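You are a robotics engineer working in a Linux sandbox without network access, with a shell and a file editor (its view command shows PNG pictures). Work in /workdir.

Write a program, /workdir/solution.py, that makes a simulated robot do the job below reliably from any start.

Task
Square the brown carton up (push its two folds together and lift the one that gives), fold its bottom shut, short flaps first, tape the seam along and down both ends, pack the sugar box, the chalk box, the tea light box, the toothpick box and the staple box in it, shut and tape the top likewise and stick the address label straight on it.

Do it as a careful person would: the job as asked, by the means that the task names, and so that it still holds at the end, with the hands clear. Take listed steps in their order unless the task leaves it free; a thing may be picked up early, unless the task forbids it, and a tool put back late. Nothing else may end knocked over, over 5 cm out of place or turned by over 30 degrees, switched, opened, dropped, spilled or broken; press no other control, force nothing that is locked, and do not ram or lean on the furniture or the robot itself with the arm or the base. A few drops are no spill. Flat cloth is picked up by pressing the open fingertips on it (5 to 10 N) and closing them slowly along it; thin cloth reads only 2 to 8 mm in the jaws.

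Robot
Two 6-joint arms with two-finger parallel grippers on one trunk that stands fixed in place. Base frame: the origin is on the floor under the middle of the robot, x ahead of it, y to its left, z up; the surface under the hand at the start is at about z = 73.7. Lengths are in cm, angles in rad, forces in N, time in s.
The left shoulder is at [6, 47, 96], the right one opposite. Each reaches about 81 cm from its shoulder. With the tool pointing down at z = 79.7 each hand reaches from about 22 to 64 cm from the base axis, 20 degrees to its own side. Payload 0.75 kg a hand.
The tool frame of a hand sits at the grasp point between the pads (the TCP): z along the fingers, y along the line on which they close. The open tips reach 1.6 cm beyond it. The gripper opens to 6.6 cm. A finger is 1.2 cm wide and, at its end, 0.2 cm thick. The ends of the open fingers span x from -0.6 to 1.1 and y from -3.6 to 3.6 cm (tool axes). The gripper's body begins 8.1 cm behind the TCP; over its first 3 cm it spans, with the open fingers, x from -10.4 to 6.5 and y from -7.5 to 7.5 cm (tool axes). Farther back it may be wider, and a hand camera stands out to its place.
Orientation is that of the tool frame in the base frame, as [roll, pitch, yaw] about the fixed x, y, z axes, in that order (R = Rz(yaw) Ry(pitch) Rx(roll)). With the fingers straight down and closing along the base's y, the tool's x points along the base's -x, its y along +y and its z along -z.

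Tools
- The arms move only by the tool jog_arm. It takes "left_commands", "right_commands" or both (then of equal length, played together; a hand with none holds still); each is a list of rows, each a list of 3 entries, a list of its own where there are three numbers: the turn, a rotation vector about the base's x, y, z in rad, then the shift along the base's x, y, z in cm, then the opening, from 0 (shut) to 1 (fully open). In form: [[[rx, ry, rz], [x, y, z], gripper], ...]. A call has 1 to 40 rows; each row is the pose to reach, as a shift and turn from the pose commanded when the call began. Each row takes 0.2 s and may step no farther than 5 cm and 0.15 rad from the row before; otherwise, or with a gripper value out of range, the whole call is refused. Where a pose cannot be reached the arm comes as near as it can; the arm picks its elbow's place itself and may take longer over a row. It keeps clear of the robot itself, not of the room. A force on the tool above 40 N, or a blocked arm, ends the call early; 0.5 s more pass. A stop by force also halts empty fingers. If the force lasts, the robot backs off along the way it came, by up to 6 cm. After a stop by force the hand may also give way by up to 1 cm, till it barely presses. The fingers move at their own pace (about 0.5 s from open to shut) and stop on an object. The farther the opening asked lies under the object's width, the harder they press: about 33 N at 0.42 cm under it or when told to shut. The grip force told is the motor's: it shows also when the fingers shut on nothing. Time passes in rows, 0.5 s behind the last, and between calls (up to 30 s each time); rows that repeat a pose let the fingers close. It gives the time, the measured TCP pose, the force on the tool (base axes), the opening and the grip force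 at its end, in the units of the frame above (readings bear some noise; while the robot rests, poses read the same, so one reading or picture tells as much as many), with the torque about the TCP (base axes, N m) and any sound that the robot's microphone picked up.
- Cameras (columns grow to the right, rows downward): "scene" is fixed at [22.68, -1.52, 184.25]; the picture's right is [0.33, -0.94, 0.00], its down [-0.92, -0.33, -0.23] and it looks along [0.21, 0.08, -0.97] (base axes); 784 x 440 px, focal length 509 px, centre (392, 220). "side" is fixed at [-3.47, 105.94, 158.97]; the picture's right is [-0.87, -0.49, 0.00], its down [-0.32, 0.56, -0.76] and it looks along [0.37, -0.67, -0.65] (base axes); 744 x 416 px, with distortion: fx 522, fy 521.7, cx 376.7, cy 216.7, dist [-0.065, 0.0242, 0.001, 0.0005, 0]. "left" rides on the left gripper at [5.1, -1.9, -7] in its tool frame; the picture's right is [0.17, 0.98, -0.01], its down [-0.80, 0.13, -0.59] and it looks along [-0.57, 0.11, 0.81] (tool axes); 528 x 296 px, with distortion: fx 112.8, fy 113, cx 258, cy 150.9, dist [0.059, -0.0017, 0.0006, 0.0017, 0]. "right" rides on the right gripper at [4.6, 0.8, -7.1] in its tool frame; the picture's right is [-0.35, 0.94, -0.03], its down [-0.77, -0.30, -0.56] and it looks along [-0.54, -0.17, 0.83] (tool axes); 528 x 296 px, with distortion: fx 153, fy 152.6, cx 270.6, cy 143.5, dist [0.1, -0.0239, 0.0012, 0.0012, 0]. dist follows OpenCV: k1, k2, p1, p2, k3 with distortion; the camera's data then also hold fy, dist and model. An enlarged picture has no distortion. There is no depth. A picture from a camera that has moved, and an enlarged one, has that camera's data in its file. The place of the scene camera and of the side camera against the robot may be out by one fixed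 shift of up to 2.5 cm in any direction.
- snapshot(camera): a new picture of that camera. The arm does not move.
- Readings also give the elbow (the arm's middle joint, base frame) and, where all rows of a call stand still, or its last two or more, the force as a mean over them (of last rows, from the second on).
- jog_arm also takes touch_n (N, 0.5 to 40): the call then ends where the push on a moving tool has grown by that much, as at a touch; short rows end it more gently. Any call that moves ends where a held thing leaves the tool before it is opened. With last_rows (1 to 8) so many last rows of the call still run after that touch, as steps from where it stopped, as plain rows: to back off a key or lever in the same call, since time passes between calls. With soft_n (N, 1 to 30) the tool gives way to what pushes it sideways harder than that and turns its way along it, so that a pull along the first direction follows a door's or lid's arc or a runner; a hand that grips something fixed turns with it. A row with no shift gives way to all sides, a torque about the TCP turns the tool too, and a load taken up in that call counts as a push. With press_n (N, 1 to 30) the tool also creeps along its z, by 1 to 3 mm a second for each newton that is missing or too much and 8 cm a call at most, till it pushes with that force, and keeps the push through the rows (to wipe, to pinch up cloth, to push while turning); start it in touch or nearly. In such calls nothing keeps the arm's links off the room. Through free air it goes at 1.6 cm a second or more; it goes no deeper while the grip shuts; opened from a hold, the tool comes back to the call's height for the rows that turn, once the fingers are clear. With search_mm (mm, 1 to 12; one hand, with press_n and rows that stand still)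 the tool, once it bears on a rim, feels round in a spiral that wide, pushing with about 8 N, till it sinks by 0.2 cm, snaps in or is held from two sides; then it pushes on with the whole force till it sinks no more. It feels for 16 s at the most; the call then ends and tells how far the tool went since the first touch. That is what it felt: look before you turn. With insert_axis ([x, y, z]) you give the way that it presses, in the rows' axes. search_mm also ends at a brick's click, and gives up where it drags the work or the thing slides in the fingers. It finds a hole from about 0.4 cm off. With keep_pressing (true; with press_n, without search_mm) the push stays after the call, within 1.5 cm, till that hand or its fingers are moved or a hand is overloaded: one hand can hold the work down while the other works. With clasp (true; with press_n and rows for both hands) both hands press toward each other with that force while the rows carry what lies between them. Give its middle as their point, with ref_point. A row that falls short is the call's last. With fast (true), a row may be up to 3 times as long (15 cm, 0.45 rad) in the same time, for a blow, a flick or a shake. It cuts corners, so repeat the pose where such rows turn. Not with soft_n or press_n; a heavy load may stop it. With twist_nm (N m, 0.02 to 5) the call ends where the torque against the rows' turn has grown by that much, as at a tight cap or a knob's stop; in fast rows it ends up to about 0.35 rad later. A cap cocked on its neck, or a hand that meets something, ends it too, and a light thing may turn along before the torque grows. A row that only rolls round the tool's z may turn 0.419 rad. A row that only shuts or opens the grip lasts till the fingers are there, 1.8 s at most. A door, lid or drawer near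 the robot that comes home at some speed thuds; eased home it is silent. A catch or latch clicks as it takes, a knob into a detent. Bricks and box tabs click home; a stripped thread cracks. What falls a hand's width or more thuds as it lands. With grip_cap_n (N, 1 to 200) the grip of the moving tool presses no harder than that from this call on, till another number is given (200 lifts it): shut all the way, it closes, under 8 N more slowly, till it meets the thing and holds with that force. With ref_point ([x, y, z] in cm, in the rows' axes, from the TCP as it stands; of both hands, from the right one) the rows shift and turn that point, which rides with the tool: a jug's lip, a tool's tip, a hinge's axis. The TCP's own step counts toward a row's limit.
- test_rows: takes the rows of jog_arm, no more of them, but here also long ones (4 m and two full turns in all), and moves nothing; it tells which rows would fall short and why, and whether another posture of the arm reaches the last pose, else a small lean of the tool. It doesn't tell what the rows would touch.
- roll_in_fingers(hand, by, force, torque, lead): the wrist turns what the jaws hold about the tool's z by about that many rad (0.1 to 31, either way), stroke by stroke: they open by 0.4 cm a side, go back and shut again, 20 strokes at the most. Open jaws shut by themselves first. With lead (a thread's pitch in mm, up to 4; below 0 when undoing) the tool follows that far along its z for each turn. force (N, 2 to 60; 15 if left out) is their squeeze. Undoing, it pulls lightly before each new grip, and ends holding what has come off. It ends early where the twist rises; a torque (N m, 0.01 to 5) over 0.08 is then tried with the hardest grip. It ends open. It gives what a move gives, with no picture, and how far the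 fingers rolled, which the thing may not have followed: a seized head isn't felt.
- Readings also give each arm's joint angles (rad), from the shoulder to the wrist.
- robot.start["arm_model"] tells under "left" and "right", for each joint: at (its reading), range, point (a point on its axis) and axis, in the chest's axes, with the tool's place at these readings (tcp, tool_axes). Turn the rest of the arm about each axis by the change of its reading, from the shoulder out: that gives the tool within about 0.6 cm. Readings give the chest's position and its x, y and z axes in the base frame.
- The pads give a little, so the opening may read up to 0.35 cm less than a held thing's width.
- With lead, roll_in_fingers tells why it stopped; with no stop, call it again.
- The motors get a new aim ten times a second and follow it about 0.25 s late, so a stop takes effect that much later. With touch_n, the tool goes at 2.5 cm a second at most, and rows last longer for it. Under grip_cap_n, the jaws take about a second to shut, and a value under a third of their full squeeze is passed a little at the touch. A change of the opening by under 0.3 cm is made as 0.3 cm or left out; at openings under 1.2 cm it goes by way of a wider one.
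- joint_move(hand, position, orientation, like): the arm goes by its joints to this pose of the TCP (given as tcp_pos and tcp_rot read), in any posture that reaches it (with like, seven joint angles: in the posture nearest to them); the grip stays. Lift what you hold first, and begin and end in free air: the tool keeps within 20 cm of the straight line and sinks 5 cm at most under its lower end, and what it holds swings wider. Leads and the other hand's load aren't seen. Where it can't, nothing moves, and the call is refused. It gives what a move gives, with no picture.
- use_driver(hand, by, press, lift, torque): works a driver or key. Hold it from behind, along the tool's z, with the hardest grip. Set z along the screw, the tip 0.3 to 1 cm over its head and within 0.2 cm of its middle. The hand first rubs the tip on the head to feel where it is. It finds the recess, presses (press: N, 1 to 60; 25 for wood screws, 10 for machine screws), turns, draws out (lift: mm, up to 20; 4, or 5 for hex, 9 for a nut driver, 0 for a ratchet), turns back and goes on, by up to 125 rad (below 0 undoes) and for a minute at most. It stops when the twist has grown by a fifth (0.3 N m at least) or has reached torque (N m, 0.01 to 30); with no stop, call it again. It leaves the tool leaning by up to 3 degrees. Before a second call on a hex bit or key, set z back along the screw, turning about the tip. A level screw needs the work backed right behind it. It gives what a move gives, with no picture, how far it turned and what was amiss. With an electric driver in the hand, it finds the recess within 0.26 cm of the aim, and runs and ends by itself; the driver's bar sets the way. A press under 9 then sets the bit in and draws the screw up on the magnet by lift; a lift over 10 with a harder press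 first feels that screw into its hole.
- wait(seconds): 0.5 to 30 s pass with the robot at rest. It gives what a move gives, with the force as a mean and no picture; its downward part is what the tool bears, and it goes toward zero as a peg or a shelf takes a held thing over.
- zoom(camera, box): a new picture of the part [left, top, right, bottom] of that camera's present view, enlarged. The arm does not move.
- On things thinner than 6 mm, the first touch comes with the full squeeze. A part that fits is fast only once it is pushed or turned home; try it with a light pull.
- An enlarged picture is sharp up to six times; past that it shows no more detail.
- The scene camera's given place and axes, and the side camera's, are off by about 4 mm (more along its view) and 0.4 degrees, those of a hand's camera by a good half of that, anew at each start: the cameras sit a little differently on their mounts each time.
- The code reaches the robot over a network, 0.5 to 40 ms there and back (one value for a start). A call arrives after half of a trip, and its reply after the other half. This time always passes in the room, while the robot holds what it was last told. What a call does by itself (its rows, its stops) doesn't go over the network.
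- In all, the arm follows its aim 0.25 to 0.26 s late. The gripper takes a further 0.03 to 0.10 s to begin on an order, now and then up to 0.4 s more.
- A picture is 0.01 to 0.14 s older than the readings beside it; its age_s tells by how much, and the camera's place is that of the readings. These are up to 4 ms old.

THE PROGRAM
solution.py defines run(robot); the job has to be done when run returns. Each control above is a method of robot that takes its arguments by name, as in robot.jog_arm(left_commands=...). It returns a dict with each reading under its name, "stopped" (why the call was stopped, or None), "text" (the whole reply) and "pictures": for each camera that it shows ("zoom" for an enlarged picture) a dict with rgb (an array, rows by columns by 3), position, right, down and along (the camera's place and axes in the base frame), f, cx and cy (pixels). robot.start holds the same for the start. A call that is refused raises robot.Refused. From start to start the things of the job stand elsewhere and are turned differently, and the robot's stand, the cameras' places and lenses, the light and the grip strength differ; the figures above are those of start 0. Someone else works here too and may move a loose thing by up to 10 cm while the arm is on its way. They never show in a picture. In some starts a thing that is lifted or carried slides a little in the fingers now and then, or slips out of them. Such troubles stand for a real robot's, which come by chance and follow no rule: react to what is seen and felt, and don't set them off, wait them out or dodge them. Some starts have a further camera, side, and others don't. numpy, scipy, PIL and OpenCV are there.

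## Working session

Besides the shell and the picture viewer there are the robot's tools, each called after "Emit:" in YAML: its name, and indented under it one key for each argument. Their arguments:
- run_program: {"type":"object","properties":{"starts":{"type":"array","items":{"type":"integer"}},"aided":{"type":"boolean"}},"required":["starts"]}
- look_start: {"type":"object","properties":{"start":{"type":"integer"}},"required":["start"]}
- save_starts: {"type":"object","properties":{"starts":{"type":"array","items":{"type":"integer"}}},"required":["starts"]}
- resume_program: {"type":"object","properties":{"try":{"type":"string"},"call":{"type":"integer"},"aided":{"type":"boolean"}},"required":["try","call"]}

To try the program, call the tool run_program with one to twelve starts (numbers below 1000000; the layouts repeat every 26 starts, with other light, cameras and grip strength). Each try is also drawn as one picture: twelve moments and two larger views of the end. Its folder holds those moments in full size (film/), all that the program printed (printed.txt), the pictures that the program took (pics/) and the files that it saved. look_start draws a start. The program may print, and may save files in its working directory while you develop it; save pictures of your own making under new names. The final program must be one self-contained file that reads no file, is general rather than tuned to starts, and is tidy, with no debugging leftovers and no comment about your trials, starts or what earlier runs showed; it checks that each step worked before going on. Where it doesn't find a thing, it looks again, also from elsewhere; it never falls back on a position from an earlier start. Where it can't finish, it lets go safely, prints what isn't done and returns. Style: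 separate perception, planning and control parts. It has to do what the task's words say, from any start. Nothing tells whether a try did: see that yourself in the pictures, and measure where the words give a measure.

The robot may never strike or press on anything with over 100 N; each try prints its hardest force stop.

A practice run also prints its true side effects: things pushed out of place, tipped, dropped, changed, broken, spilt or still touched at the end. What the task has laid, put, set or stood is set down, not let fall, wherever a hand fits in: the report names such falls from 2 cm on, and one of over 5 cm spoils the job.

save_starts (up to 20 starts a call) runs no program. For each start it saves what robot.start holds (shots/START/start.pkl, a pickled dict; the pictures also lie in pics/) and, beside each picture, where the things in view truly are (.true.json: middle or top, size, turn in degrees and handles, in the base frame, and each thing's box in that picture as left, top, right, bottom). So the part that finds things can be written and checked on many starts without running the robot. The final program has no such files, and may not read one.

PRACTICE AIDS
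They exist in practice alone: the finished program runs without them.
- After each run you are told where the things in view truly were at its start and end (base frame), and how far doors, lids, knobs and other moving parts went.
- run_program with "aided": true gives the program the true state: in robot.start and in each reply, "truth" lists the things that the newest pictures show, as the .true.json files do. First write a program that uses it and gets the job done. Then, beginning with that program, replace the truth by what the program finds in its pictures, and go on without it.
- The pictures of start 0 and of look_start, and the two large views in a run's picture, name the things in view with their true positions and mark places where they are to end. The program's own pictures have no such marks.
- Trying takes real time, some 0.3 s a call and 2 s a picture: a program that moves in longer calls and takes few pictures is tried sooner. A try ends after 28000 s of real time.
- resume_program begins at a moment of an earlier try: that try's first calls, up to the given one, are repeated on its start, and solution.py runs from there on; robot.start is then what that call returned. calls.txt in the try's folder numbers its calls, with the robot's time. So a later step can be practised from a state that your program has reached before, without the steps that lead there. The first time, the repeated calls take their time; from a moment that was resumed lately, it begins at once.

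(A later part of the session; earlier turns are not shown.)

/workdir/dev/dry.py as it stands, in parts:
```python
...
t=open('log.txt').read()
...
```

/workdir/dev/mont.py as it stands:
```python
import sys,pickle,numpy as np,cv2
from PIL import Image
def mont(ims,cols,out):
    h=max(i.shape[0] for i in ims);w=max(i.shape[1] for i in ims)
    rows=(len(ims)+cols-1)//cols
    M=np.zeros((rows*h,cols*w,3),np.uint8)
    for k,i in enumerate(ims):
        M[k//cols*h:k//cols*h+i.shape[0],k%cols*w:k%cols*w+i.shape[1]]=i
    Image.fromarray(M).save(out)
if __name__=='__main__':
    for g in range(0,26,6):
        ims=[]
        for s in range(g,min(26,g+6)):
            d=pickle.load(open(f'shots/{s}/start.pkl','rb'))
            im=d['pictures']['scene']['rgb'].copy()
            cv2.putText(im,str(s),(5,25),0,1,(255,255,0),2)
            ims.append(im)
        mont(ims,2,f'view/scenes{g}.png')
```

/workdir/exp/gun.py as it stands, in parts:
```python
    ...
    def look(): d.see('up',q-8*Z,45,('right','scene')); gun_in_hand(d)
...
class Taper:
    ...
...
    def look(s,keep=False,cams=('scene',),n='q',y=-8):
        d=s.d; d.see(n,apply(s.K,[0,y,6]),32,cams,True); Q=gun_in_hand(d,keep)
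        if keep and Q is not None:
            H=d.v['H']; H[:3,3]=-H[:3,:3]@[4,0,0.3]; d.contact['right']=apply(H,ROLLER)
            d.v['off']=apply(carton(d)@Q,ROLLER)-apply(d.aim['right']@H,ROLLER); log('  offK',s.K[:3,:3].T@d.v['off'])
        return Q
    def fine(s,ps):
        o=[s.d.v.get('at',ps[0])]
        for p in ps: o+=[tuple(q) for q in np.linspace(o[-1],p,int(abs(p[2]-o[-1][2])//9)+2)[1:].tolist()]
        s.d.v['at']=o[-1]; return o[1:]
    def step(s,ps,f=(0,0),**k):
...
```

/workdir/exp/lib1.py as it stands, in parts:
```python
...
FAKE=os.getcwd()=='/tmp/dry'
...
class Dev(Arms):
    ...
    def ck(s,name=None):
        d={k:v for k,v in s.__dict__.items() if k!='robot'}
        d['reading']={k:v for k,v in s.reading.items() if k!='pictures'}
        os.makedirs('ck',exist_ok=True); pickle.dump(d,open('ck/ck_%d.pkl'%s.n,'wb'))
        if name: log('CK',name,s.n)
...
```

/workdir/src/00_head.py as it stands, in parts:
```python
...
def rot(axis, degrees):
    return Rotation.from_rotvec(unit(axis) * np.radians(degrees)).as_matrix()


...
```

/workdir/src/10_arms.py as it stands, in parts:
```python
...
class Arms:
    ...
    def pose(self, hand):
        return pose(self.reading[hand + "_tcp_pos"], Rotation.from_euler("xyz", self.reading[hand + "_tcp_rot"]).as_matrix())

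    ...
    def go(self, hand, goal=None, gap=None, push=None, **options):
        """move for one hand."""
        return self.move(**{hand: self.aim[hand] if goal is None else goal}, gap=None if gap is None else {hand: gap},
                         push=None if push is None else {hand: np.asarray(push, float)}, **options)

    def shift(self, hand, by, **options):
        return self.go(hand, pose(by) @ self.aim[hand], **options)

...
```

```bash
cd /workdir && cat exp/lib1.py exp/gun.py exp/e28.py exp/e30.py; cat dev/x.sh dev/l.sh dev/t.sh
```

```text
import pickle, os
from PIL import Image
np.set_printoptions(precision=2, suppress=True, linewidth=160)
LOG=open('log.txt','a')
def log(*a):
    print(*a,file=LOG,flush=True)
FAKE=os.getcwd()=='/tmp/dry'
SIDE={'left':1,'right':-1}
class Dev(Arms):
    def __init__(s,robot,ck=None):
        s.robot=robot; s.contact={h:TIP for h in HANDS}; s.n=0; s.truth={}
        if ck:
            import glob
            s.__dict__.update(pickle.load(open(glob.glob('/workdir/runs/%s*/**/ck_%d.pkl'%ck,recursive=True)[0],'rb')))
        else:
            Arms.__init__(s,robot); s.note(robot.start)
            s.cams={k:{a:b for a,b in v.items() if a!='rgb'}|{'shape':v['rgb'].shape} for k,v in robot.start['pictures'].items()}
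            s.t0=dict(s.truth); s.k=0; s.v={}
    def ck(s,name=None):
        d={k:v for k,v in s.__dict__.items() if k!='robot'}
        d['reading']={k:v for k,v in s.reading.items() if k!='pictures'}
        os.makedirs('ck',exist_ok=True); pickle.dump(d,open('ck/ck_%d.pkl'%s.n,'wb'))
        if name: log('CK',name,s.n)
    def move(s,*a,**k):
        r=Arms.move(s,*a,**k); s.ck(); return r
    def note(s,r):
        s.fresh={t['name']:t for t in r.get('truth',[])}
        s.truth.update(s.fresh)
    def raw(s,name,**k):
        r=getattr(s.robot,name)(**k); s.n+=1; s.note(r); return r
    def call(s,name,**k):
        r=s.reading=s.raw(name,**k)
        hs=[h for h in HANDS if h+'_commands' in k]
        pickle.dump(dict(n=s.n,hs=hs,aim=dict(s.aim),sent=dict(s.sent),push=dict(s.push),drag=dict(s.drag),trim=dict(s.trim),r={a:b for a,b in r.items() if a not in('pictures','truth')}),open('calls.pkl','ab'))
        for h in hs:
            log('#%d'%s.n,h[0],s.tip(h).round(1),'e',s.tip(h)-apply(s.aim[h],TIP),'%.1f'%np.degrees(np.linalg.norm(rotvec(s.pose(h)[:3,:3]@s.aim[h][:3,:3].T))),'F',np.round(r[h+'_force']).astype(int),'o',r[h+'_opening'])
        ex=[l for l in r['text'].split('\n') if not l.startswith(('clock','left_','right_','chest','left joints','right joints','stops so far','stopped in'))]
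        if ex or r['stopped']: log('   ',(r['stopped'] or '')[:90],ex)
    def see(s,name,p=None,size=40,cams=('scene','side'),quiet=False):
        for c in cams:
            if c not in s.cams: continue
            if p is None or c in HANDS: r=s.raw('snapshot',camera=c); pic=r['pictures'][c]
            else:
                C=s.cams[c]; d=np.asarray(p)-C['position']; z=d@C['along']
                u,v=C['cx']+C['f']*d@C['right']/z,C['cy']+C['f']*d@C['down']/z; h=C['f']*size/z/2
                H,W=C['shape'][:2]
                r=s.raw('zoom',camera=c,box=[int(max(0,u-h)),int(max(0,v-h)),int(min(W,u+h)),int(min(H,v+h))]); pic=r['pictures']['zoom']
            s.k+=1; im=pic['rgb']
            pickle.dump((pic,{k:v for k,v in s.reading.items() if k!='pictures'},s.fresh),open('v%03d_%s_%s.pkl'%(s.k,name,c),'wb'))
            if p is not None and c not in HANDS: m=(im.shape[1]-520)//2; im=im[:,m:m+520]
            Image.fromarray(im).save('v%03d_%s_%s.png'%(s.k,name,c))
        quiet or s.state(name); s.ck()
    def state(s,name=''):
        c=s.fresh.get('brown carton'); i=s.fresh.get('brown carton inside')
        log('  ==',name,' '.join('%s=%s'%(''.join(w[0] for w in k.split()),v) for k,v in sorted(s.angles().items()) if abs(v)>0.4),(c['centre'],c['yaw'],c['tilt']) if c else '',('in',i['top'],i['yaw']) if i and not c else '')
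    def angles(s):
        return {n.replace('brown carton ','').replace(' flap',''):t['now'] for n,t in s.fresh.items() if 'now' in t}
def flat_frame(d):
    i=d.truth['brown carton inside'];a=np.radians(i['yaw']);u=np.array([np.cos(a),np.sin(a),0]);v=np.cross(Z,u)
    c=np.array(i['top'])+4.45*v+7.5*u; c[2]=[t for k,t in d.t0.items() if k.endswith('box')][0]['foot_top_z'][0]
    return pose(c,np.column_stack([v,-u,Z]))

def run(robot):
    import traceback
    try: main(robot)
    except Exception: log("File \"",[(f.name,f.lineno) for f in traceback.extract_tb(__import__("sys").exc_info()[2])][1:6],traceback.format_exc().strip().split("\n")[-1])
GUN_MID=np.array([9.35,1.75,0]); ROLLER=np.array([23.55,-3.35,0])
def gun_pose(t,R0):
    def res(x):
        R=Rotation.from_rotvec(x[:3]).as_matrix()@R0; p=x[3:]
        yaw=np.degrees(np.arctan2(R[1,0],R[0,0])); h=np.hypot(R[0,0],R[1,0])
        ext=np.abs(R[2])@[30.7,12.5,5.8]
        return np.r_[p-t['handles'][0],p+R@GUN_MID-t['centre'],((yaw-t['yaw']+180)%360-180)*0.1*h*(h>0.4),0.1*(np.degrees(np.arccos(R[2,2]))-t['tilt']),0.7*(ext-np.diff(t['foot_top_z'])),x[:3]*0.05]
    x=optimize.least_squares(res,np.r_[0,0,0,t['handles'][0]]).x
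    return pose(x[3:],Rotation.from_rotvec(x[:3]).as_matrix()@R0)
def gun_in_hand(d,keep=True):
    T=d.pose('right')
    if FAKE or 'red tape gun' not in d.fresh: log('  no gun truth'); return
    G=gun_pose(d.fresh['red tape gun'],(T@d.v['H'])[:3,:3]); H=inv(T)@G; Q=inv(carton(d))@G
    if keep: d.v['H']=H
    log('  gun',apply(inv(H),[0,0,0]).round(1),'rel %.0f twist %.0f'%(np.degrees(np.arccos(H[2,0])),-np.degrees(H[1,0])),'rollerK',apply(Q,ROLLER).round(1),'lean %.0f side %.0f yaw %.0f'%(np.degrees(np.arctan2(-Q[1,0],-Q[2,0])),np.degrees(Q[2,2]),np.degrees(Q[1,2])))
    return Q
def gun_at(roller,lean,yaw=0):
    return at(roller,rot(Y,yaw)@rot(X,-lean)@np.column_stack([-Z,-Y,-X]),ROLLER)
def pitched(az,p): return rot(Z,az)@rot(Y,-p)@tool_axes(-Z,X)
def pick_gun(d,along=4.3):
    g=d.v['g']=d.truth['red tape gun']; az=g['yaw']+180
    ax=rot(Z,g['yaw'])@X; p=np.array(g['handles'][0])+ax*along+0.2*Z; L=24.5-along
    R=pitched(az,0); up=[pose(p+ax*L*(1-cs(a))*0.5+Z*L*sn(a),pitched(az,min(a,20))) for a in (10,20,35,50,62)]
    d.shift('right',[0,-14,3]); reach(d,'right',[pose(p+[0,-8,24],R),pose(p,R)]+up)
    d.go('right',[pose(p+[0,-8,24],R),pose(p+[0,0,12],R),pose(p+[0,0,6],R)],gap=5.3)
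    d.go('right',pose(p,R),speed=6)
    d.go('right',gap=0,hold=4)
    d.burden['right']=(3.0,np.array([6,0,2.])); d.v['H']=inv(pose(p,R))@pose(g['handles'][0],rot(Z,g['yaw']))
    q=np.array([42,-30,108.])
    def look(): d.see('up',q-8*Z,45,('right','scene')); gun_in_hand(d)
    d.go('right',up+[pose(q,pitched(az,20))],speed=8); look()
    d.go('right',[pose(q,pitched(a,b)) for a,b in ((100,20),(25,25))])
    d.swing('right',pose(q,pitched(25,80)))
    d.go('right',pose(q+[3,1,6],pitched(25,120)),hold=2); look()
class Taper:
    def __init__(s,d): s.d=d; s.K=carton(d); d.v.setdefault('off',np.zeros(3))
    def W(s,p,l): return pose(-s.d.v['off'])@s.K@gun_at([0,*p],l,s.d.v.get("skew",0))@inv(s.d.v['H'])
    def look(s,keep=False,cams=('scene',),n='q',y=-8):
        d=s.d; d.see(n,apply(s.K,[0,y,6]),32,cams,True); Q=gun_in_hand(d,keep)
        if keep and Q is not None:
            H=d.v['H']; H[:3,3]=-H[:3,:3]@[4,0,0.3]; d.contact['right']=apply(H,ROLLER)
            d.v['off']=apply(carton(d)@Q,ROLLER)-apply(d.aim['right']@H,ROLLER); log('  offK',s.K[:3,:3].T@d.v['off'])
        return Q
    def fine(s,ps):
        o=[s.d.v.get('at',ps[0])]
        for p in ps: o+=[tuple(q) for q in np.linspace(o[-1],p,int(abs(p[2]-o[-1][2])//9)+2)[1:].tolist()]
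        s.d.v['at']=o[-1]; return o[1:]
    def step(s,ps,f=(0,0),**k):
        d=s.d; ps=s.fine(ps); d.go('right',[s.W(p[:2],p[2]) for p in ps],speed=4,turn=15,push=s.K[:3,:3]@[0,*f]); log('>',ps[-1],f); return s.look(**k)
def peek(d,t):
    K=t.K; d.go('right',[t.W((-12,14),0),t.W((-34,10),-15)])
    d.shift('left',9*Z,push=0*Z); d.see('t',K[:3,3]+5*Z,32,('side',))
    T=K@at([1,-21,8],rot(Z,-25)@tool_axes([0,-sn(55),-cs(55)],-Z)); T0=K@pose([0,8,16],(inv(K)@T)[:3,:3])
    reach(d,'left',[T0,T]); d.go('left',[T0,pose(5*Z)@blend(T0,T,0.8),T]); d.see('t',None,0,('left',))
def hold2(up=0): return at([5.8,3,5.3+up],tool_axes([-.6,-.5,-.62],-Z),[-0.6,0,1.6])
def bear(d,h,force):
    for _ in range(8):
        miss=force-d.reading[h+'_force'][2]
        if miss<1 or FAKE: break
        d.shift(h,-Z*np.clip(miss*0.09,0.2,0.6))
R_HOLD=tool_axes([0,-sn(28),-cs(28)],Z)
def hold2(up=0): return at([5.8,4,5.3+up],rot(Y,40)@R_HOLD,[1.1,0,1.6])
def pusher(y,z): return at([0,y,z],R_HOLD,[-0.6,0,1.6])
def by_joints(d,h,T):
    q0=inverse(h,d.aim[h],d.joints(h)); q1=best_posture(h,[T])[1]
    n=int(np.abs(q1-q0).sum()/0.1)+2; qs=[q for q in np.linspace(q0,q1,n)[1:] if abs(q[4])>0.025]
    d.play({h:([forward(h,q)[0] for q in qs],[0*Z]*len(qs))},{}); log('joints',d.joints(h),q1)
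def put_gun(d,along=4.3):
    g=d.v['g']; az=g['yaw']+180; ax=rot(Z,g['yaw'])@X; p=np.array(g['handles'][0])+ax*along+0.2*Z
    q=np.array([40,-32,110.])
    d.go('right',pose(q+4*Z,pitched(25,95))); by_joints(d,'right',pose(q,pitched(25,25)))
    d.go('right',[pose(q,pitched(100,20)),pose(q,pitched(az,20)),pose(p+22*Z+3*ax,pitched(az,-25))]); d.v['H']=inv(pose([along,0,0.2],tool_axes([cs(35),0,-sn(35)],-X)))
    d.see('t',p+12*Z,45,('side',),True); gun_in_hand(d)
    d.go('right',[pose(p+12*Z+3*ax,pitched(az,-25)),pose(p+6*Z,pitched(az,-25)),pose(p,pitched(az,-20))],speed=6)
    d.go('right',gap=5.3,hold=3); d.burden['right']=(0.,TIP); d.contact['right']=TIP; d.shift('right',20*Z)
    d.see('t',p+5*Z,45,('side',),True); log('GUN',[d.truth['red tape gun'][k] for k in ('centre','yaw','tilt')],g['centre'],g['yaw'])
def main(robot):
    d=Dev(robot,('054',130)); t=Taper(d); V=dict(cams=('side',),n='t',y=8); K=t.K; d.v['at']=(-1,6.4,14)
    t.step([(-0.5,8,8)])
    d.shift('left',5*Z,push=0*Z,speed=5); d.shift('left',14*K[:3,1]+4*Z)
    d.swing('left',K@pusher(18,12),[K@pusher(11,-1)])
    d.go('left',[K@pusher(13,-1),K@pusher(11,-1)],speed=8)
    S=pose(K[:3,:3]@[3,-15,0])
    d.move(S@d.aim['left'],S@d.aim['right'],speed=5); d.state('slid')
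    K=t.K=S@K if FAKE else carton(d)
    d.go('left',[K@pusher(13,0),K@pusher(13,8)]); d.go('left',[K@hold2(3),K@hold2(1)],gap=0); d.go('left',K@hold2(-0.3),push=-15*Z,speed=4); bear(d,'left',15)
    t.step([(-0.5,7.4,10)],keep=True); d.ck('held')
    t.step([(-0.5,6.4,10)],(0,-7)); t.step([(10.3,6.4,10)],(0,-7))
    t.step([(11,7.6,14),(14,7,60),(13.6,5,80),(13.6,2.5,84)],**V); d.ck('side')
    for i in range(9):
        d.go('right',pose(SHOULDER['right'],rz(-0.9/65))@pose(-SHOULDER['right'])@d.aim['right']); t.look()
        if 'rip' in d.reading['text'] or FAKE: break
    t.look(**V); d.ck('stuck')
    d.shift('right',-1.5*Z,speed=3); t.look(**V); d.ck('down')
def main(robot):
    d=Dev(robot,('059',160)); t=Taper(d); V=dict(cams=('side',),n='t',y=8)
    if FAKE: t.K=pose([46.2,-7.7,85.8],rot(Z,48))
    K=t.K; d.v['at']=(12.5,2,98)
    t.step([(14,3,95),(14,1,80)])
    for l in (60,48,38): t.step([(14,1,l)])
    d.v['skew']=0
    t.step([(17,2,38),(16,10,20),(10,11,0)],**V)
    d.shift('left',4*Z,push=0*Z,speed=5); d.shift('left',[-5,20,8]); d.ck('cut')
    put_gun(d); d.ck('put')
    lay_down(d,K,73.2); d.ck('lying')
#!/bin/bash
# x.sh expfiles : build a dev solution.py and dry-run it
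cd /workdir; cat src/00_head.py src/10_arms.py exp/lib1.py "$@" > solution.py; python3 dev/dry.py
#!/bin/bash
cd /workdir; d=$(ls -d runs/* | tail -1); echo $d; cat $d/log.txt | cut -c1-${1:-260}
#!/bin/bash
/workdir/dev/l.sh 200 | sed -E 's/^#([0-9]+) r.* F (\[[^]]*\]).*/@\1 \2/; /^#/d; s/gun \[[^]]*\] //' | tr -d '\n' | sed 's/@/\n/g; s/  */ /g'; echo
```

```bash
cd /workdir && cat exp/sq.py exp/e14.py exp/turn.py exp/fold.py exp/e24.py exp/e25.py; cat exp/e26.py exp/e27.py exp/e29.py
```

```text
cs=lambda th:np.cos(np.radians(th)); sn=lambda th:np.sin(np.radians(th))
OFF={'left':TIP,'right':TIP+[0,-3.3,0]}
def ctip(d,h): return apply(d.pose(h),OFF[h])
def waist(d,h,cm):
    S=SHOULDER[h]; a=-SIDE[h]*cm/(d.tip(h)[0]-S[0])
    return pose(S,rz(a))@pose(-S)@d.aim[h]
def touch_folds(d,zr=0.85):
    F=d.v['F']=flat_frame(d); Fy=F[:3,1]
    H=lambda h,y,z:F@at([0 if h=='left' else 1.8,y,z],rot(X,-27 if h=='left' else 15)@tool_axes(-Z,X),OFF[h])
    for h in ('right','left'): d.swing(h,H(h,SIDE[h]*18.9,10))
    d.move(**{h:H(h,SIDE[h]*18.9,0.6) for h in HANDS},gap={'left':0},hold=1)
    z0={}
    for _ in range(8):
        todo=[h for h in HANDS if h not in z0]
        if not todo: break
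        d.move(**{h:pose(-0.35*Z)@d.aim[h] for h in todo})
        for h in todo:
            if d.reading[h+'_force'][2]>7: z0[h]=ctip(d,h)[2]
    log('z0',{h:z-F[2,3] for h,z in z0.items()})
    want=z0['right']+zr
    d.move(H('left',18.9,z0['left']-F[2,3]-0.2),H('right',-18.9,want-F[2,3]-0.35),speed=2)
    for _ in range(10):
        e=want-ctip(d,'right')[2]
        if e<0.06: break
        d.shift('right',Z*max(0.1,0.7*e))
    d.drag['right']*=0
    d.go('right',waist(d,'right',2.6),speed=2)
    log('heights',{h:ctip(d,h)[2]-z0[h] for h in HANDS})
    d.v['A']={h:at(ctip(d,h),H(h,0,0)[:3,:3],OFF[h]) for h in HANDS}
def folds(d,th,be):
    F=d.v['F'];A=d.v['A'];Fy=F[:3,1];o={}
    for h,(y,z) in (('left',(21*cs(be)-21,21*sn(be)-0.15)),('right',(15-15*cs(th-be),15*sn(th-be)-0.52))):
        t=np.clip(3.5*z-3,0,48) if h=='left' else be+np.clip(z-4,0,5)
        o[h]=at(apply(A[h],OFF[h])+Fy*y+Z*z,rot(F[:3,0],-SIDE[h]*t)@A[h][:3,:3],OFF[h])
    return o
def squeeze(d,ths,f,beta,speed=4):
    P=[folds(d,th,beta(th)) for th in ths]; u=unit(apply(P[-1]['right'],OFF['right'])-apply(P[-1]['left'],TIP))
    d.move(**{h:[p[h] for p in P] for h in HANDS},push={'left':u*f,'right':-u*f},speed=speed); d.state('%d'%ths[-1])
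def run(robot):
    d=Dev(robot); touch_folds(d); d.ck('touch'); F=d.v['F']
    beta=lambda th:max(0,(th-25)*0.6)
    see=lambda n:d.see(n,apply(F,[0,0,12]),50,('side',))
    squeeze(d,[2],6,beta); squeeze(d,[6],18,beta); squeeze(d,[14,22],18,beta,3); squeeze(d,[30],4,beta)
    if d.truth['brown carton left wall']['now']<10: return
    squeeze(d,[40,50,60],2,beta); see('60')
    squeeze(d,[70,80,90],1,beta); see('90'); d.ck('90')
    squeeze(d,[100,110,120],1,beta); see('120'); d.ck('120')
    squeeze(d,[130,140,150],1,beta); see('150'); d.ck('150')
    beta=lambda th:15+(th-100)*1.2
    squeeze(d,[140,130,120],0.5,beta); see('120')
    squeeze(d,[110,100],0,beta); see('100')
    d.move(**{h:pose(F[:3,1]*SIDE[h]*6)@d.aim[h] for h in HANDS},speed=3,hold=3); see('free'); d.ck('free')
def flap_grip(h,pitch,splay=0,back=0,x=3):
    s=SIDE[h]; R=tool_axes([-sn(pitch),0,-cs(pitch)],X)
    return pose([0,s*10.5,4.65],rot(X,-s*splay))@at(np.array([x,s*0.2,4.8])-back*R[:,2],R)
def reach(d,h,path):
    m=posture_margin(h,[blend(d.aim[h],path[0],s) for s in np.linspace(0,1,12)]+path,d.joints(h)); log(h,'margin %.2f'%m,'%.2f'%best_posture(h,path)[0])
    if m<0.05: d.swing(h,path[0],path[1:])
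def both(f): return {h:f(h) for h in HANDS}
def stand(d,C0,foot=12.65,pitch=38,splay=15):
    z=C0[2,3]; C1=pose([35,0,z]); C2=pose([36,0.5,z+foot],rot(Z,45))
    K=lambda ph,up:blend(C0,C1,ph/90)@pose([0,0,7.9*cs(ph)+foot*sn(ph)+up],rot(Y,ph-90))
    turn=both(lambda h:[K(ph,2)@flap_grip(h,pitch,splay*ph/90) for ph in range(0,91,15)])
    d.move(**both(lambda h:pose(10*Z)@d.aim[h]))
    pre=both(lambda h:K(0,0)@flap_grip(h,pitch,0,7))
    out=both(lambda h:pose(C0[:3,1]*SIDE[h]*10+8*Z)@pre[h])
    for h in HANDS: reach(d,h,[out[h],pre[h]]+turn[h])
    d.move(**both(lambda h:[out[h],pre[h]]),gap=both(lambda h:4.5))
    d.move(**both(lambda h:K(0,0)@flap_grip(h,pitch)),speed=6); d.state()
    d.move(gap=both(lambda h:0),hold=4)
    d.move(**turn,speed=8)
    K1=K(90,0.5)
    d.move(**both(lambda h:K1@flap_grip(h,pitch,splay)),speed=3); d.state()
    d.move(gap=both(lambda h:3.5),hold=3)
    G=lambda h,up=0:pose(up*Z)@flap_grip(h,-15,5,x=1)
    d.move(**both(lambda h:K1@G(h)),speed=6); d.state()
    d.move(gap=both(lambda h:0),hold=4)
    d.move(**both(lambda h:[blend(K1,pose(0.5*Z)@C2,s)@G(h,u) for s,u in ((0,1.5),(.33,1.5),(.66,1.5),(1,1.5),(1,0.2))]),speed=8); d.state()
    d.move(gap=both(lambda h:3),hold=3)
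    d.move(**both(lambda h:C2@G(h,4.5)),speed=6); d.state('stood')
def prong(h,C,x,z,out=0,back=20):
    s=SIDE[h]; return C@at([x,s*(11.1+out),z],rot(Y,-back)@rot(X,-s*30)@tool_axes(-Z,X))
def clasp_push(C,f): return both(lambda h:-SIDE[h]*f*C[:3,1])
def lay_down(d,K,table,F=3.5):
    C0=pose([*K[:2,3],table],K[:3,:3]); C1=pose([42,0,table])
    for h in HANDS: by_joints(d,h,prong(h,C0,-5,24,3))
    d.move(**both(lambda h:prong(h,C0,-5,11,2.5)),gap=both(lambda h:0),speed=10); d.settle(*HANDS)
    d.move(**both(lambda h:prong(h,C0,-5,11,-0.4)),push=clasp_push(C0,F),speed=3); d.state()
    d.move(**both(lambda h:[prong(h,C0,x,z,-0.4) for x,z in ((-4,14),(-2,17),(-2,19))]),speed=4); d.state(); d.see('t',K[:3,3],50,('side',),True)
    d.move(**both(lambda h:[prong(h,blend(C0,C1,s),-2*(1-s),19,-0.4) for s in (.25,.5,.75,1)]),push=clasp_push(C1,F),speed=6)
    d.move(**both(lambda h:prong(h,C1,0,12.9,-0.4)),speed=4); d.state()
    d.move(**both(lambda h:prong(h,C1,0,12.9,3)),push=clasp_push(C1,0),speed=4); d.see('t',K[:3,3],50,('side',))
def carton(d):
    if FAKE: return pose([36.5,1,85.85],rot(Z,45))
    c=d.truth['brown carton']; R=rot(Z,c['yaw']+90)
    return pose(c['centre'],R)@pose([7.7,0,0])
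def short_push(h,a,r=5.0,off=0.4):
    s=SIDE[h]; R=rot(Y,np.interp(a,[40,100],[-18,0]))@rot(X,-s*np.interp(a,[0,40,90,135],[12,20,20,6]))@tool_axes(-Z,[cs(35),s*sn(35),0])
    return at([0,s*(10.5-r*sn(a)+off*cs(a)),4.65+r*cs(a)+off*sn(a)],R)
def fold_short(d,K):
    P=lambda h,a,up=0:K@pose(up*Z)@short_push(h,a)
    d.move(**both(lambda h:[P(h,-20,4.5),P(h,-20)]),gap=both(lambda h:0),speed=8)
    for seq in ((0,20,40),(60,80,100),(120,135)):
        a=seq[-1]; d.move(**both(lambda h:[P(h,a) for a in seq]),push=both(lambda h:-3*(SIDE[h]*cs(a)*K[:3,1]+sn(a)*Z)),speed=8); d.state(a)
    d.raw('wait',seconds=4)
    d.move(**both(lambda h:[P(h,a) for a in (120,90)]),push=both(lambda h:0*Z),speed=8)
    d.move(**both(lambda h:[P(h,60),P(h,20,5)]),speed=8); d.state('back'); d.ck('short')
def far_grip(a,back=0,up=0):
    R=tool_axes([0,-cs(15),-sn(15)],-Z)
    return pose([7.5,0,5.05+up],rot(Y,-a))@at([0.2,7.8+back,5.8],R)
def near_push(a,r=5.6,off=0.2):
    le=np.interp(a,[10,65],[18,35])
    R=rot(Z,-45)@tool_axes([0,sn(le),-cs(le)],-Z); sg=-np.sign(R[0,1])
    return at([-(7.5-r*sn(a)+off*cs(a)),8.5,5.05+r*cs(a)+off*sn(a)],R,[-0.6,3.3*sg,1.6])
def fold_long(d,K):
    G=lambda *a:K@far_grip(*a)
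    S=lambda up:K@at([-0.8,0.95,3.3+up],rot(Y,np.interp(up,[3,8],[0,-15]))@rot(X,16)@tool_axes(-Z,X))
    d.shift('left',8*K[:3,1]); reach(d,'left',[G(0,8,4),G(0),G(20),G(40),G(60),G(80)])
    d.move([G(0,8,4),G(0,5)],[S(10),S(8)],gap={'right':6.6,'left':5})
    d.go('left',G(0),speed=6); d.go('left',gap=0,hold=3)
    d.go('right',S(0),speed=6); d.state('span')
    d.go('left',[G(a) for a in (15,30,45)],speed=5); d.state()
    d.move([G(45),G(68)],[S(4),S(10)],speed=6); d.go('left',G(80)); d.state(); d.ck('far')
    fold_near(d,K)
def fold_near(d,K0):
    K=carton(d)
    P=lambda a,up=0:K@pose(up*Z)@near_push(a)
    G=lambda *a:K0@far_grip(*a)
    reach(d,'right',[P(-18,5),P(90)])
    d.go('right',[P(-18,5),P(-18)])
    for seq in ((0,20),(40,55),(68,80)):
        a=seq[-1]; N=6; x=K[:3,0]
        d.move(right=[P(a) for a in seq],push={'right':N*(cs(a)*x-sn(a)*Z),'left':-N*cs(a)*x},speed=5)
        d.state(a)
    d.move(gap={'left':1.5},push={'right':-9*Z,'left':0*Z},hold=2); d.state()
    d.go('left',G(78,6),speed=5); d.state()
    d.go('right',[P(85),P(90,-0.4)],speed=3,push=-18*Z); d.state()
    d.go('left',pose(8*Z+4*K[:3,0])@G(40,10)); d.raw('wait',seconds=12)
    d.go('right',[P(90,3),P(90,9)],speed=5,push=0*Z); d.see('rest',K[:3,3]+5*Z,40,('side',))
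def hold_pose(up=0,y=7.5,le=45,az=-22): return at([0,y,5.25+up],rot(Z,az)@tool_axes([0,-sn(le),-cs(le)],-Z),[-0.6,0,1.6])
def hold_flaps(d,K):
    P=lambda up:K@hold_pose(up)
    reach(d,'left',[P(9),P(0)])
    d.go('left',P(9),gap=6.6); d.go('left',P(2),speed=5,push=-8*Z); d.state()
    d.go('left',P(-0.4),speed=3,push=-18*Z); d.state('held')
def side_hold(up=0): return at([5.8,-1,5.3+up],tool_axes([-sn(42),0,-cs(42)],-Z),[-0.6,0,1.6])
def main(robot):
    d=Dev(robot,('021',29)); z=d.v['F'][2,3]
    c=d.truth['brown carton']
    stand(d,pose(c['centre'][:2]+[z],rot(Z,c['yaw']+90))@pose([0,-1.0,0])); d.ck('stood')
    fold_short(d,carton(d)); fold_long(d,carton(d)); d.ck('rest'); d.see('all',[40,-10,80],70,('scene',)); log(d.truth['red tape gun'])
def main(robot):
    d=Dev(robot,('043',69)); K=carton(d)
    pick_gun(d); d.ck('gun')
    hold_flaps(d,K)
    W=lambda *a:K@gun_at(*a)@inv(d.v['H'])
    d.go('right',[W([0,-20,3],5),W([0,-14,1],5)],speed=8); d.see('pre',K[:3,3]+[5,-5,10],45,('right','side','scene')); gun_in_hand(d); d.ck('pre')
    if FAKE:
        for p,l in (([0,-12,1],5),([0,-12,6.6],5),([0,-6,6.6],20)): d.go('right',W(p,l)); print(d.joints('right'))
def main(robot):
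    d=Dev(robot,('053',127)); t=Taper(d); V=dict(cams=('side',),n='t',y=8); K=t.K
    d.shift('left',4*Z,push=0*Z,speed=5); d.state()
    d.go('left',[pose(8*K[:3,0])@d.aim['left'],K@pose(2*X)@side_hold(3),K@side_hold(2)]); d.go('left',K@side_hold(-0.2),push=-15*Z,speed=4); d.state()
    t.step([(4,6.4,14)],(0,-6))
    t.step([(10.3,6.4,14)],(0,-6),**V); d.ck('end')
    t.step([(11,7.3,20),(13.2,6.5,50),(13.2,4.5,62)],keep=True,**V); d.ck('side')
    t.step([(12,4.5,62)],(-3,0))
    t.step([(12,4.5,62)],(-5,0),**V)
    t.step([(12,1.5,62)],(-5,0),**V); d.ck('down')
    for l in (50,40,30,20): t.step([(13,1.5,l)])
    t.step([(15,8,10)],**V)
def main(robot):
    d=Dev(robot,('054',130)); t=Taper(d); K=t.K
    y0=-2; l0=14
    for l,f in ((14,1),(14,2.5),(0,5),(-12,5),(-22,5),(-30,5),(30,5),(42,4),(55,4)):
        log('\n@COND',l,f)
        t.step([(y0,8,l0),(-8,8,l),(-8,7.4,l)],keep=True)
        d.go('right',t.W((-8,6.4),l),speed=3,push=-f*Z)
        t.step([(-1,6.4,l)],(0,-f)); y0=-1; l0=l
    t.look(cams=('side',),n='t',y=0)
def main(robot):
    d=Dev(robot,('058',144)); t=Taper(d)
    if FAKE: t.K=pose([46.2,-7.7,85.8],rot(Z,48))
    d.shift('right',[-2,-18,4]); q=d.aim['right'][:3,3]; Q=pose([0,0,0],rot(Y,43))
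    by_joints(d,'right',pose(q-3*Z,pitched(40,30))); d.go('right',hold=2); d.go('right',pose(q,pitched(45,58))); d.v['H']=inv(Q)@d.v['H']; d.burden['right']=(3.5,apply(d.v['H'],[12,1,0])); t.look(keep=True)
    t.step([(0,7.6,10)],keep=True); d.ck('rel')
    t.step([(0,6.4,10)],(0,-7)); t.step([(10.3,6.4,10)],(0,-7))
    t.step([(11,7.6,14),(14,7,55),(13.4,5,66)],keep=True); d.ck('side')
    t.step([(13,2.5,66)])
    for i in range(7):
        d.go('right',pose(SHOULDER['right'],rz(-1.1/65))@pose(-SHOULDER['right'])@d.aim['right'],speed=2); t.look()
        if 'rip' in d.reading['text'] or FAKE: break
    d.see('t',apply(t.K,[0,14,8]),40,('side',),True); d.see('t',None,0,('right',),True)
```

View /workdir/start0/pics/000_side.png

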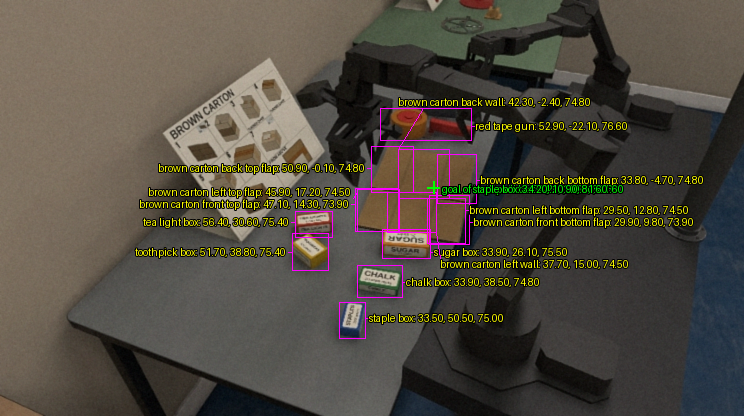

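```bash
cd /workdir; ls view | head -50; ls runs | tail -12
```

```text
a.png
scenes0.png
scenes12.png
scenes18.png
scenes24.png
scenes6.png
054_start8
055_start8
056_start8
057_start8
058_start8
059_start8
060_start8
061_start8
062_start8
063_start8
064_start8
065_start8
```

```bash
cd /workdir && cat runs/059_start8/log.txt | cut -c1-170 | tail -32; ls runs/001* runs/002* runs/003* | head -60
```

```text
#152 r [21.8 16.7 90.2] e [ 0.03  0.19 -0.13] 1.8 F [ 0  0 -2] o 2.24
> (13.4, 3.5, 98.0) (0, 0)
  gun [2.2 0.4 1. ] rel 101 twist -3 rollerK [ 0.2 12.9  2.2] lean 94 side 12 yaw 1
#154 r [22.7 16.4 90. ] e [ 0.07  0.07 -0.3 ] 1.9 F [ 1  2 -1] o 2.24
  gun [2.2 0.3 0.9] rel 100 twist -3 rollerK [ 0.2 12.   2. ] lean 93 side 13 yaw 2
#156 r [22.9 16.3 89.9] e [-0.57  0.18 -0.39] 1.7 F [-1 -1 -2] o 2.24
     ['heard: rip']
  gun [2.2 0.4 0.9] rel 100 twist -3 rollerK [ 0.3 11.8  1.9] lean 93 side 13 yaw 2
  gun [2.2 0.4 0.9] rel 100 twist -3 rollerK [ 0.3 11.8  1.9] lean 93 side 13 yaw 2
CK stuck 158
#159 r [22.9 16.3 89. ] e [-0.58  0.19  0.15] 1.8 F [-3 -4  2] o 2.24
  gun [2.2 0.4 0.9] rel 100 twist -2 rollerK [ 0.4 11.8  1. ] lean 94 side 12 yaw 2
CK down 160
runs/003_start0:
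calls.txt
film
film.png
pics
printed.txt
solution.pyls: cannot access 'runs/001*': No such file or directory
ls: cannot access 'runs/002*': No such file or directory
```

```bash
cd /workdir && ls runs | head -16; ls runs/003_start0/pics | head -30; ls runs/014*/ | head -30; cat dev/v.py
```

```text
003_start0
004_start0
005_start0
006_start8
007_start8
008_start8
009_start8
010_start8
011_start8
012_start8
013_start8
014_start3
014_start8
015_start0
015_start8
016_start8
000_left.json
000_left.png
000_right.json
000_right.png
000_scene.json
000_scene.png
000_side.json
000_side.png
002_scene.json
002_scene.png
003_zoom.json
003_zoom.png
004_zoom.json
004_zoom.png
005_zoom.json
005_zoom.png
006_zoom.json
006_zoom.png
007_zoom.json
007_zoom.png
008_zoom.json
008_zoom.png
009_zoom.json
009_zoom.png
010_zoom.json
010_zoom.png
runs/014_start3/:
calls.txt
data.pkl
film
film.png
log.txt
pics
printed.txt
solution.py
v001_c_left.pkl
v001_c_left.png
v002_c_right.pkl
v002_c_right.png
v003_c_left.pkl
v003_c_left.png
v004_c_right.pkl
v004_c_right.png
v005_c_left.pkl
v005_c_left.png
v006_c_right.pkl
v006_c_right.png
v007_c_left.pkl
v007_c_left.png
v008_c_right.pkl
v008_c_right.png
v009_c_left.pkl
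v009_c_left.png
v010_c_right.pkl
v010_c_right.png
v011_c_left.pkl
#!/usr/bin/env python3
"""v.py [run] pat... : montage of pictures of a run -> view/a.png"""
import sys,glob,os,numpy as np,cv2
from PIL import Image
sys.path.insert(0,os.path.dirname(__file__))
from mont import mont
a=sys.argv[1:]
if os.path.exists("/workdir/view/a.png"): os.remove("/workdir/view/a.png")
cols=2;sc=1.0;gam=1.0;out='a'
run=sorted(glob.glob('/workdir/runs/*'))[-1]
pats=[]
for x in a:
    if x.startswith('c='): cols=int(x[2:])
    elif x.startswith('s='): sc=float(x[2:])
    elif x.startswith('g='): gam=float(x[2:])
    elif x.startswith('o='): out=x[2:]
    elif x.startswith('r='): run=glob.glob('/workdir/runs/%03d_*'%int(x[2:]))[0]
    else: pats.append((run,x))
ims=[]
for run,p in pats:
    fs=sorted(glob.glob(run+'/'+p+'.png'))+sorted(glob.glob(run+'/'+p+'.jpg')) or sorted(glob.glob(run+'/pics/'+p+'*.png'))
    for f in fs:
        im=np.array(Image.open(f).convert('RGB'))
        if gam!=1: im=(255*(im/255.)**gam).astype(np.uint8)
        if sc!=1: im=cv2.resize(im,None,fx=sc,fy=sc,interpolation=cv2.INTER_AREA if sc<1 else cv2.INTER_CUBIC)
        im=np.ascontiguousarray(im)
        cv2.putText(im,os.path.basename(f)[:-4],(3,14),0,0.45,(255,255,0),1)
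        ims.append(im)
if ims: mont(ims,min(cols,len(ims)),'/workdir/view/%s.png'%out)
print(run,len(ims))
```

```bash
cd /workdir && dev/v.py r=3 c=4 s=0.35 '0*_zoom'
```

```text
/workdir/runs/003_start0 8
```

View /workdir/view/a.png

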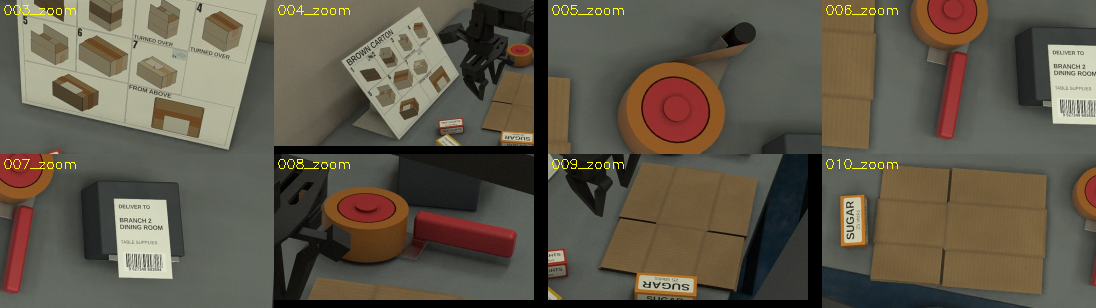

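```bash
cd /workdir && python3 -c "
from PIL import Image
import numpy as np
im=np.array(Image.open('runs/003_start0/pics/005_zoom.png').convert('RGB'))
im=(255*(im/255.)**0.7).astype('uint8')
Image.fromarray(im[20:280,380:700]).resize((640,520),Image.BICUBIC).save('view/a.png')"
```

```text
(no output)
```

View /workdir/view/a.png

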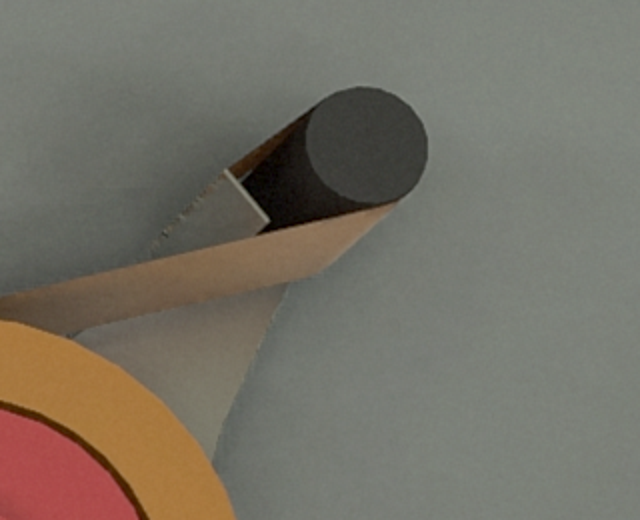

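```bash
cd /workdir && cat > exp/e31.py <<'E'
def main(robot):
    d=Dev(robot,('059',160)); t=Taper(d); V=dict(cams=('side',),n='t',y=8)
    if FAKE: t.K=pose([46.2,-7.7,85.8],rot(Z,48))
    K=t.K; d.v['at']=(11.8,1,98)
    t.step([(12.8,0.6,88)],keep=True)
    for z,l in ((0,78),(-0.5,68),(-0.8,58),(-1,50),(-1,42),(-1.2,34),(-1.5,26)):
        d.go('right',[t.W(p[:2],p[2]) for p in t.fine([(12.3,z,l)])],speed=4,turn=15); cut='snap' in d.reading['text']
        t.look(keep=True)
        if cut: break
    t.look(**V)
    d.v['skew']=0
    t.step([(17,0,40),(17,10,20),(12,13,0)],**V); d.ck('cut')
E
dev/x.sh exp/sq.py exp/turn.py exp/fold.py exp/gun.py exp/e31.py
```

```text
DRY call 161 right -0.0 rail platform 0 / 4
DRY call 167 arms 3.0 cam roll 5 / 6
DRY call 169 arms 3.0 cam roll 0 / 4
DRY call 171 arms 2.3 rail roll 3 / 4
DRY call 173 arms 1.2 rail roll 3 / 4
DRY call 175 arms 0.6 rail roll 3 / 4
DRY call 178 arms 0.9 rail roll 0 / 40
DRY call 179 arms 2.5 rail plate 9 / 10
DRY ok
```

Emit:
resume_program:
  try: "059_start8"
  call: 160
  aided: true

```text
start 8: the program ran to its end; ended at 283 s after 20 calls; force stops 0; side effects: branch carton back bottom is still touched; tape gun is still touched; picture: runs/066_start8/film.png
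truly, at the start (base frame, cm): brown carton middle [35.6, 12.9, 73.4], turned -95.0 degrees; sugar box middle [36.2, 35.0, 75.0], turned 71.0 degrees; brown carton inside top [31.1, 13.2, 81.0], turned -95.0 degrees; chalk box middle [64.1, 14.6, 74.3], turned -6.0 degrees; tea light box middle [54.4, 24.1, 74.9], turned -22.0 degrees; toothpick box middle [67.4, 27.3, 74.9], turned 80.0 degrees; staple box middle [48.9, 48.4, 74.5], turned 83.0 degrees; address label middle [35.0, -40.8, 80.7], turned -79.0 degrees; brown carton back bottom flap middle [25.5, -1.4, 74.3], turned to 0.0 degrees (shut 90.0, open 0.0); brown carton back wall middle [34.4, -2.1, 74.3], turned to 178.0 degrees (shut 90.0, open 0.0); brown carton front bottom flap middle [26.7, 13.6, 73.4], turned to 0.0 degrees (shut 90.0, open 0.0); brown carton back top flap middle [43.3, -2.8, 74.3], turned to 0.0 degrees (shut 90.0, open 0.0); brown carton left bottom flap middle [27.3, 16.5, 74.0], turned to 0.0 degrees (shut 90.0, open 0.0); brown carton left wall middle [35.8, 15.9, 74.0], turned to 2.0 degrees (shut 90.0, open 0.0); brown carton front top flap middle [44.4, 12.2, 73.4], turned to 0.0 degrees (shut 90.0, open 0.0); brown carton left top flap middle [44.3, 15.2, 74.0], turned to 0.0 degrees (shut 90.0, open 0.0)
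truly, at the end (base frame, cm): brown carton middle [41.0, -13.4, 85.8], turned -42.0 degrees; sugar box middle [36.2, 35.0, 75.0], turned 71.0 degrees; brown carton inside top [46.2, -7.7, 90.3], turned -42.0 degrees; chalk box middle [64.1, 14.6, 74.3], turned -6.0 degrees; tea light box middle [54.4, 24.1, 74.9], turned -22.0 degrees; toothpick box middle [67.4, 27.3, 74.9], turned 80.0 degrees; staple box middle [48.9, 48.4, 74.5], turned 83.0 degrees; address label middle [35.0, -40.8, 80.7], turned -79.0 degrees; brown carton back bottom flap middle [49.1, -5.1, 90.9], turned to 90.3 degrees (shut 90.0, open 0.0); brown carton back wall middle [51.7, -2.3, 85.8], turned to 91.5 degrees (shut 90.0, open 0.0); red tape gun middle [42.8, -4.2, 112.5], turned 75.0 degrees; brown carton left bottom flap middle [41.2, -3.2, 90.5], turned to 90.0 degrees (shut 90.0, open 0.0); brown carton left wall middle [38.5, -0.6, 85.8], turned to 88.5 degrees (shut 90.0, open 0.0); brown carton front bottom flap middle [43.6, -10.5, 90.9], turned to 90.2 degrees (shut 90.0, open 0.0); brown carton back top flap middle [51.6, -2.3, 77.0], turned to 0.4 degrees (shut 90.0, open 0.0); brown carton right wall middle [54.2, -15.0, 85.8], turned to 88.5 degrees (shut 90.0, open 0.0)
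truly, parts that move: brown carton back bottom flap turns from 90 (shut) to 0 (open) degrees: 0 at the start, 0 to 90.3 on the way, 90.3 at the end; brown carton back wall turns from 90 (shut) to 0 (open) degrees: 178 at the start, 91.5 to 178 on the way, 91.5 at the end; brown carton front bottom flap turns from 90 (shut) to 0 (open) degrees: 0 at the start, 0 to 90.2 on the way, 90.2 at the end; brown carton back top flap turns from 90 (shut) to 0 (open) degrees: 0 at the start, 0 to 0.4 on the way, 0.4 at the end; brown carton left bottom flap turns from 90 (shut) to 0 (open) degrees: 0 at the start, 0 to 90 on the way, 90 at the end; brown carton left wall turns from 90 (shut) to 0 (open) degrees: 2 at the start, 2 to 88.5 on the way, 88.5 at the end; brown carton front top flap turns from 90 (shut) to 0 (open) degrees: 0 at the start, 0 to 0 on the way, 0 at the end; brown carton left top flap turns from 90 (shut) to 0 (open) degrees: 0 at the start, 0 to 0 on the way, 0 at the end
```

```bash
cd /workdir && dev/t.sh | sed -E 's/[a-z]{2}=[-0-9.]+ //g'; dev/v.py c=2 s=0.8 g=0.7 'v*_t_*'
```

```text
runs/066_start8
161 [ 0 1 -9]> (12.8, 0.6, 88.0) (0, 0) rel 102 twist -0 rollerK [-0.5 12.2 0.2] lean 87 side 12 yaw 2 offK [ 0.15 -1.66 -1.04]
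163 [ 1 8 -8] rel 102 twist 0 rollerK [ 0.1 12.2 -0.1] lean 77 side 8 yaw 0 offK [ 0.24 -1.75 -1.29]
165 [ 1 7 -8] rel 103 twist 0 rollerK [-0.2 12.5 -0.6] lean 67 side 8 yaw 1 offK [ 0.24 -1.59 -1.34]
167 [ 0 7 -8] rel 102 twist -0 rollerK [ 0. 12.4 -0.8] lean 57 side 7 yaw 0 offK [ 0.13 -1.45 -1.28]
169 [ 1 8 -8] rel 102 twist -0 rollerK [ 0. 12.4 -1.1] lean 49 side 8 yaw -0 offK [ 0.03 -1.45 -1.27]
171 [ 2 7 -7] rel 102 twist -0 rollerK [ 0.1 12.3 -0.9] lean 41 side 8 yaw -0 offK [ 0.08 -1.36 -1.19]
173 [ 1 8 -7] rel 101 twist -1 rollerK [ 0.2 12.9 -1.2] lean 33 side 7 yaw -1 offK [ 0.04 -0.86 -1.16]
175 [ 0 8 -4] rel 101 twist -1 rollerK [ 0. 13.9 -0.9] lean 24 side 7 yaw -2 offK [ 0.02 0.54 -0.53] rel 101 twist -1 rollerK [ 0. 13.9 -0.9] lean 24 side 7 yaw -2
178 [ 3 7 -6]
179 [ 3 5 -5]> (12.0, 13.0, 0.0) (0, 0) rel 99 twist -1 rollerK [ 0.7 9.9 12.5] lean 0 side -1 yaw 1CK cut 180
/workdir/runs/066_start8 2
```

View /workdir/view/a.png

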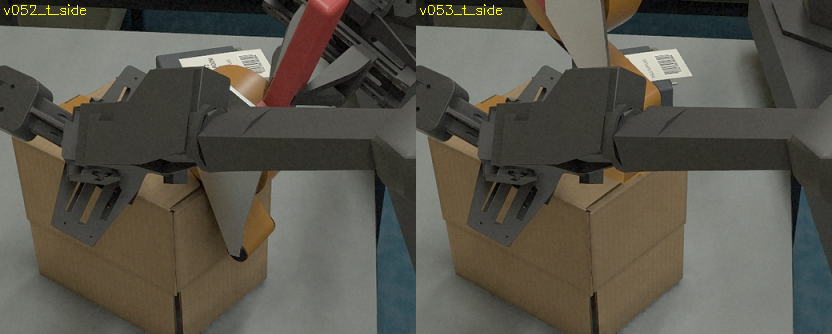

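```bash
cd /workdir && cat > exp/e31.py <<'E'
def main(robot):
    d=Dev(robot,('059',160)); t=Taper(d); V=dict(cams=('side',),n='t',y=12)
    if FAKE: t.K=pose([46.2,-7.7,85.8],rot(Z,48))
    K=t.K; d.v['at']=(11.8,1,98)
    t.step([(12.8,1,88)],keep=True)
    d.shift('left',4*Z,push=0*Z,speed=5); d.shift('left',[8,20,10]); d.shift('left',[-5,40,0])
    t.step([(15,1,75)],**V)
    t.step([(17.5,1,70)],**V)
    for y in (18.5,19.5,20.5,21.5,22.5): t.step([(y,1,65)])
    t.look(**V)
E
dev/x.sh exp/sq.py exp/turn.py exp/fold.py exp/gun.py exp/e31.py
```

```text
DRY call 161 right 0.1 rail platform 0 / 5
DRY ok
```

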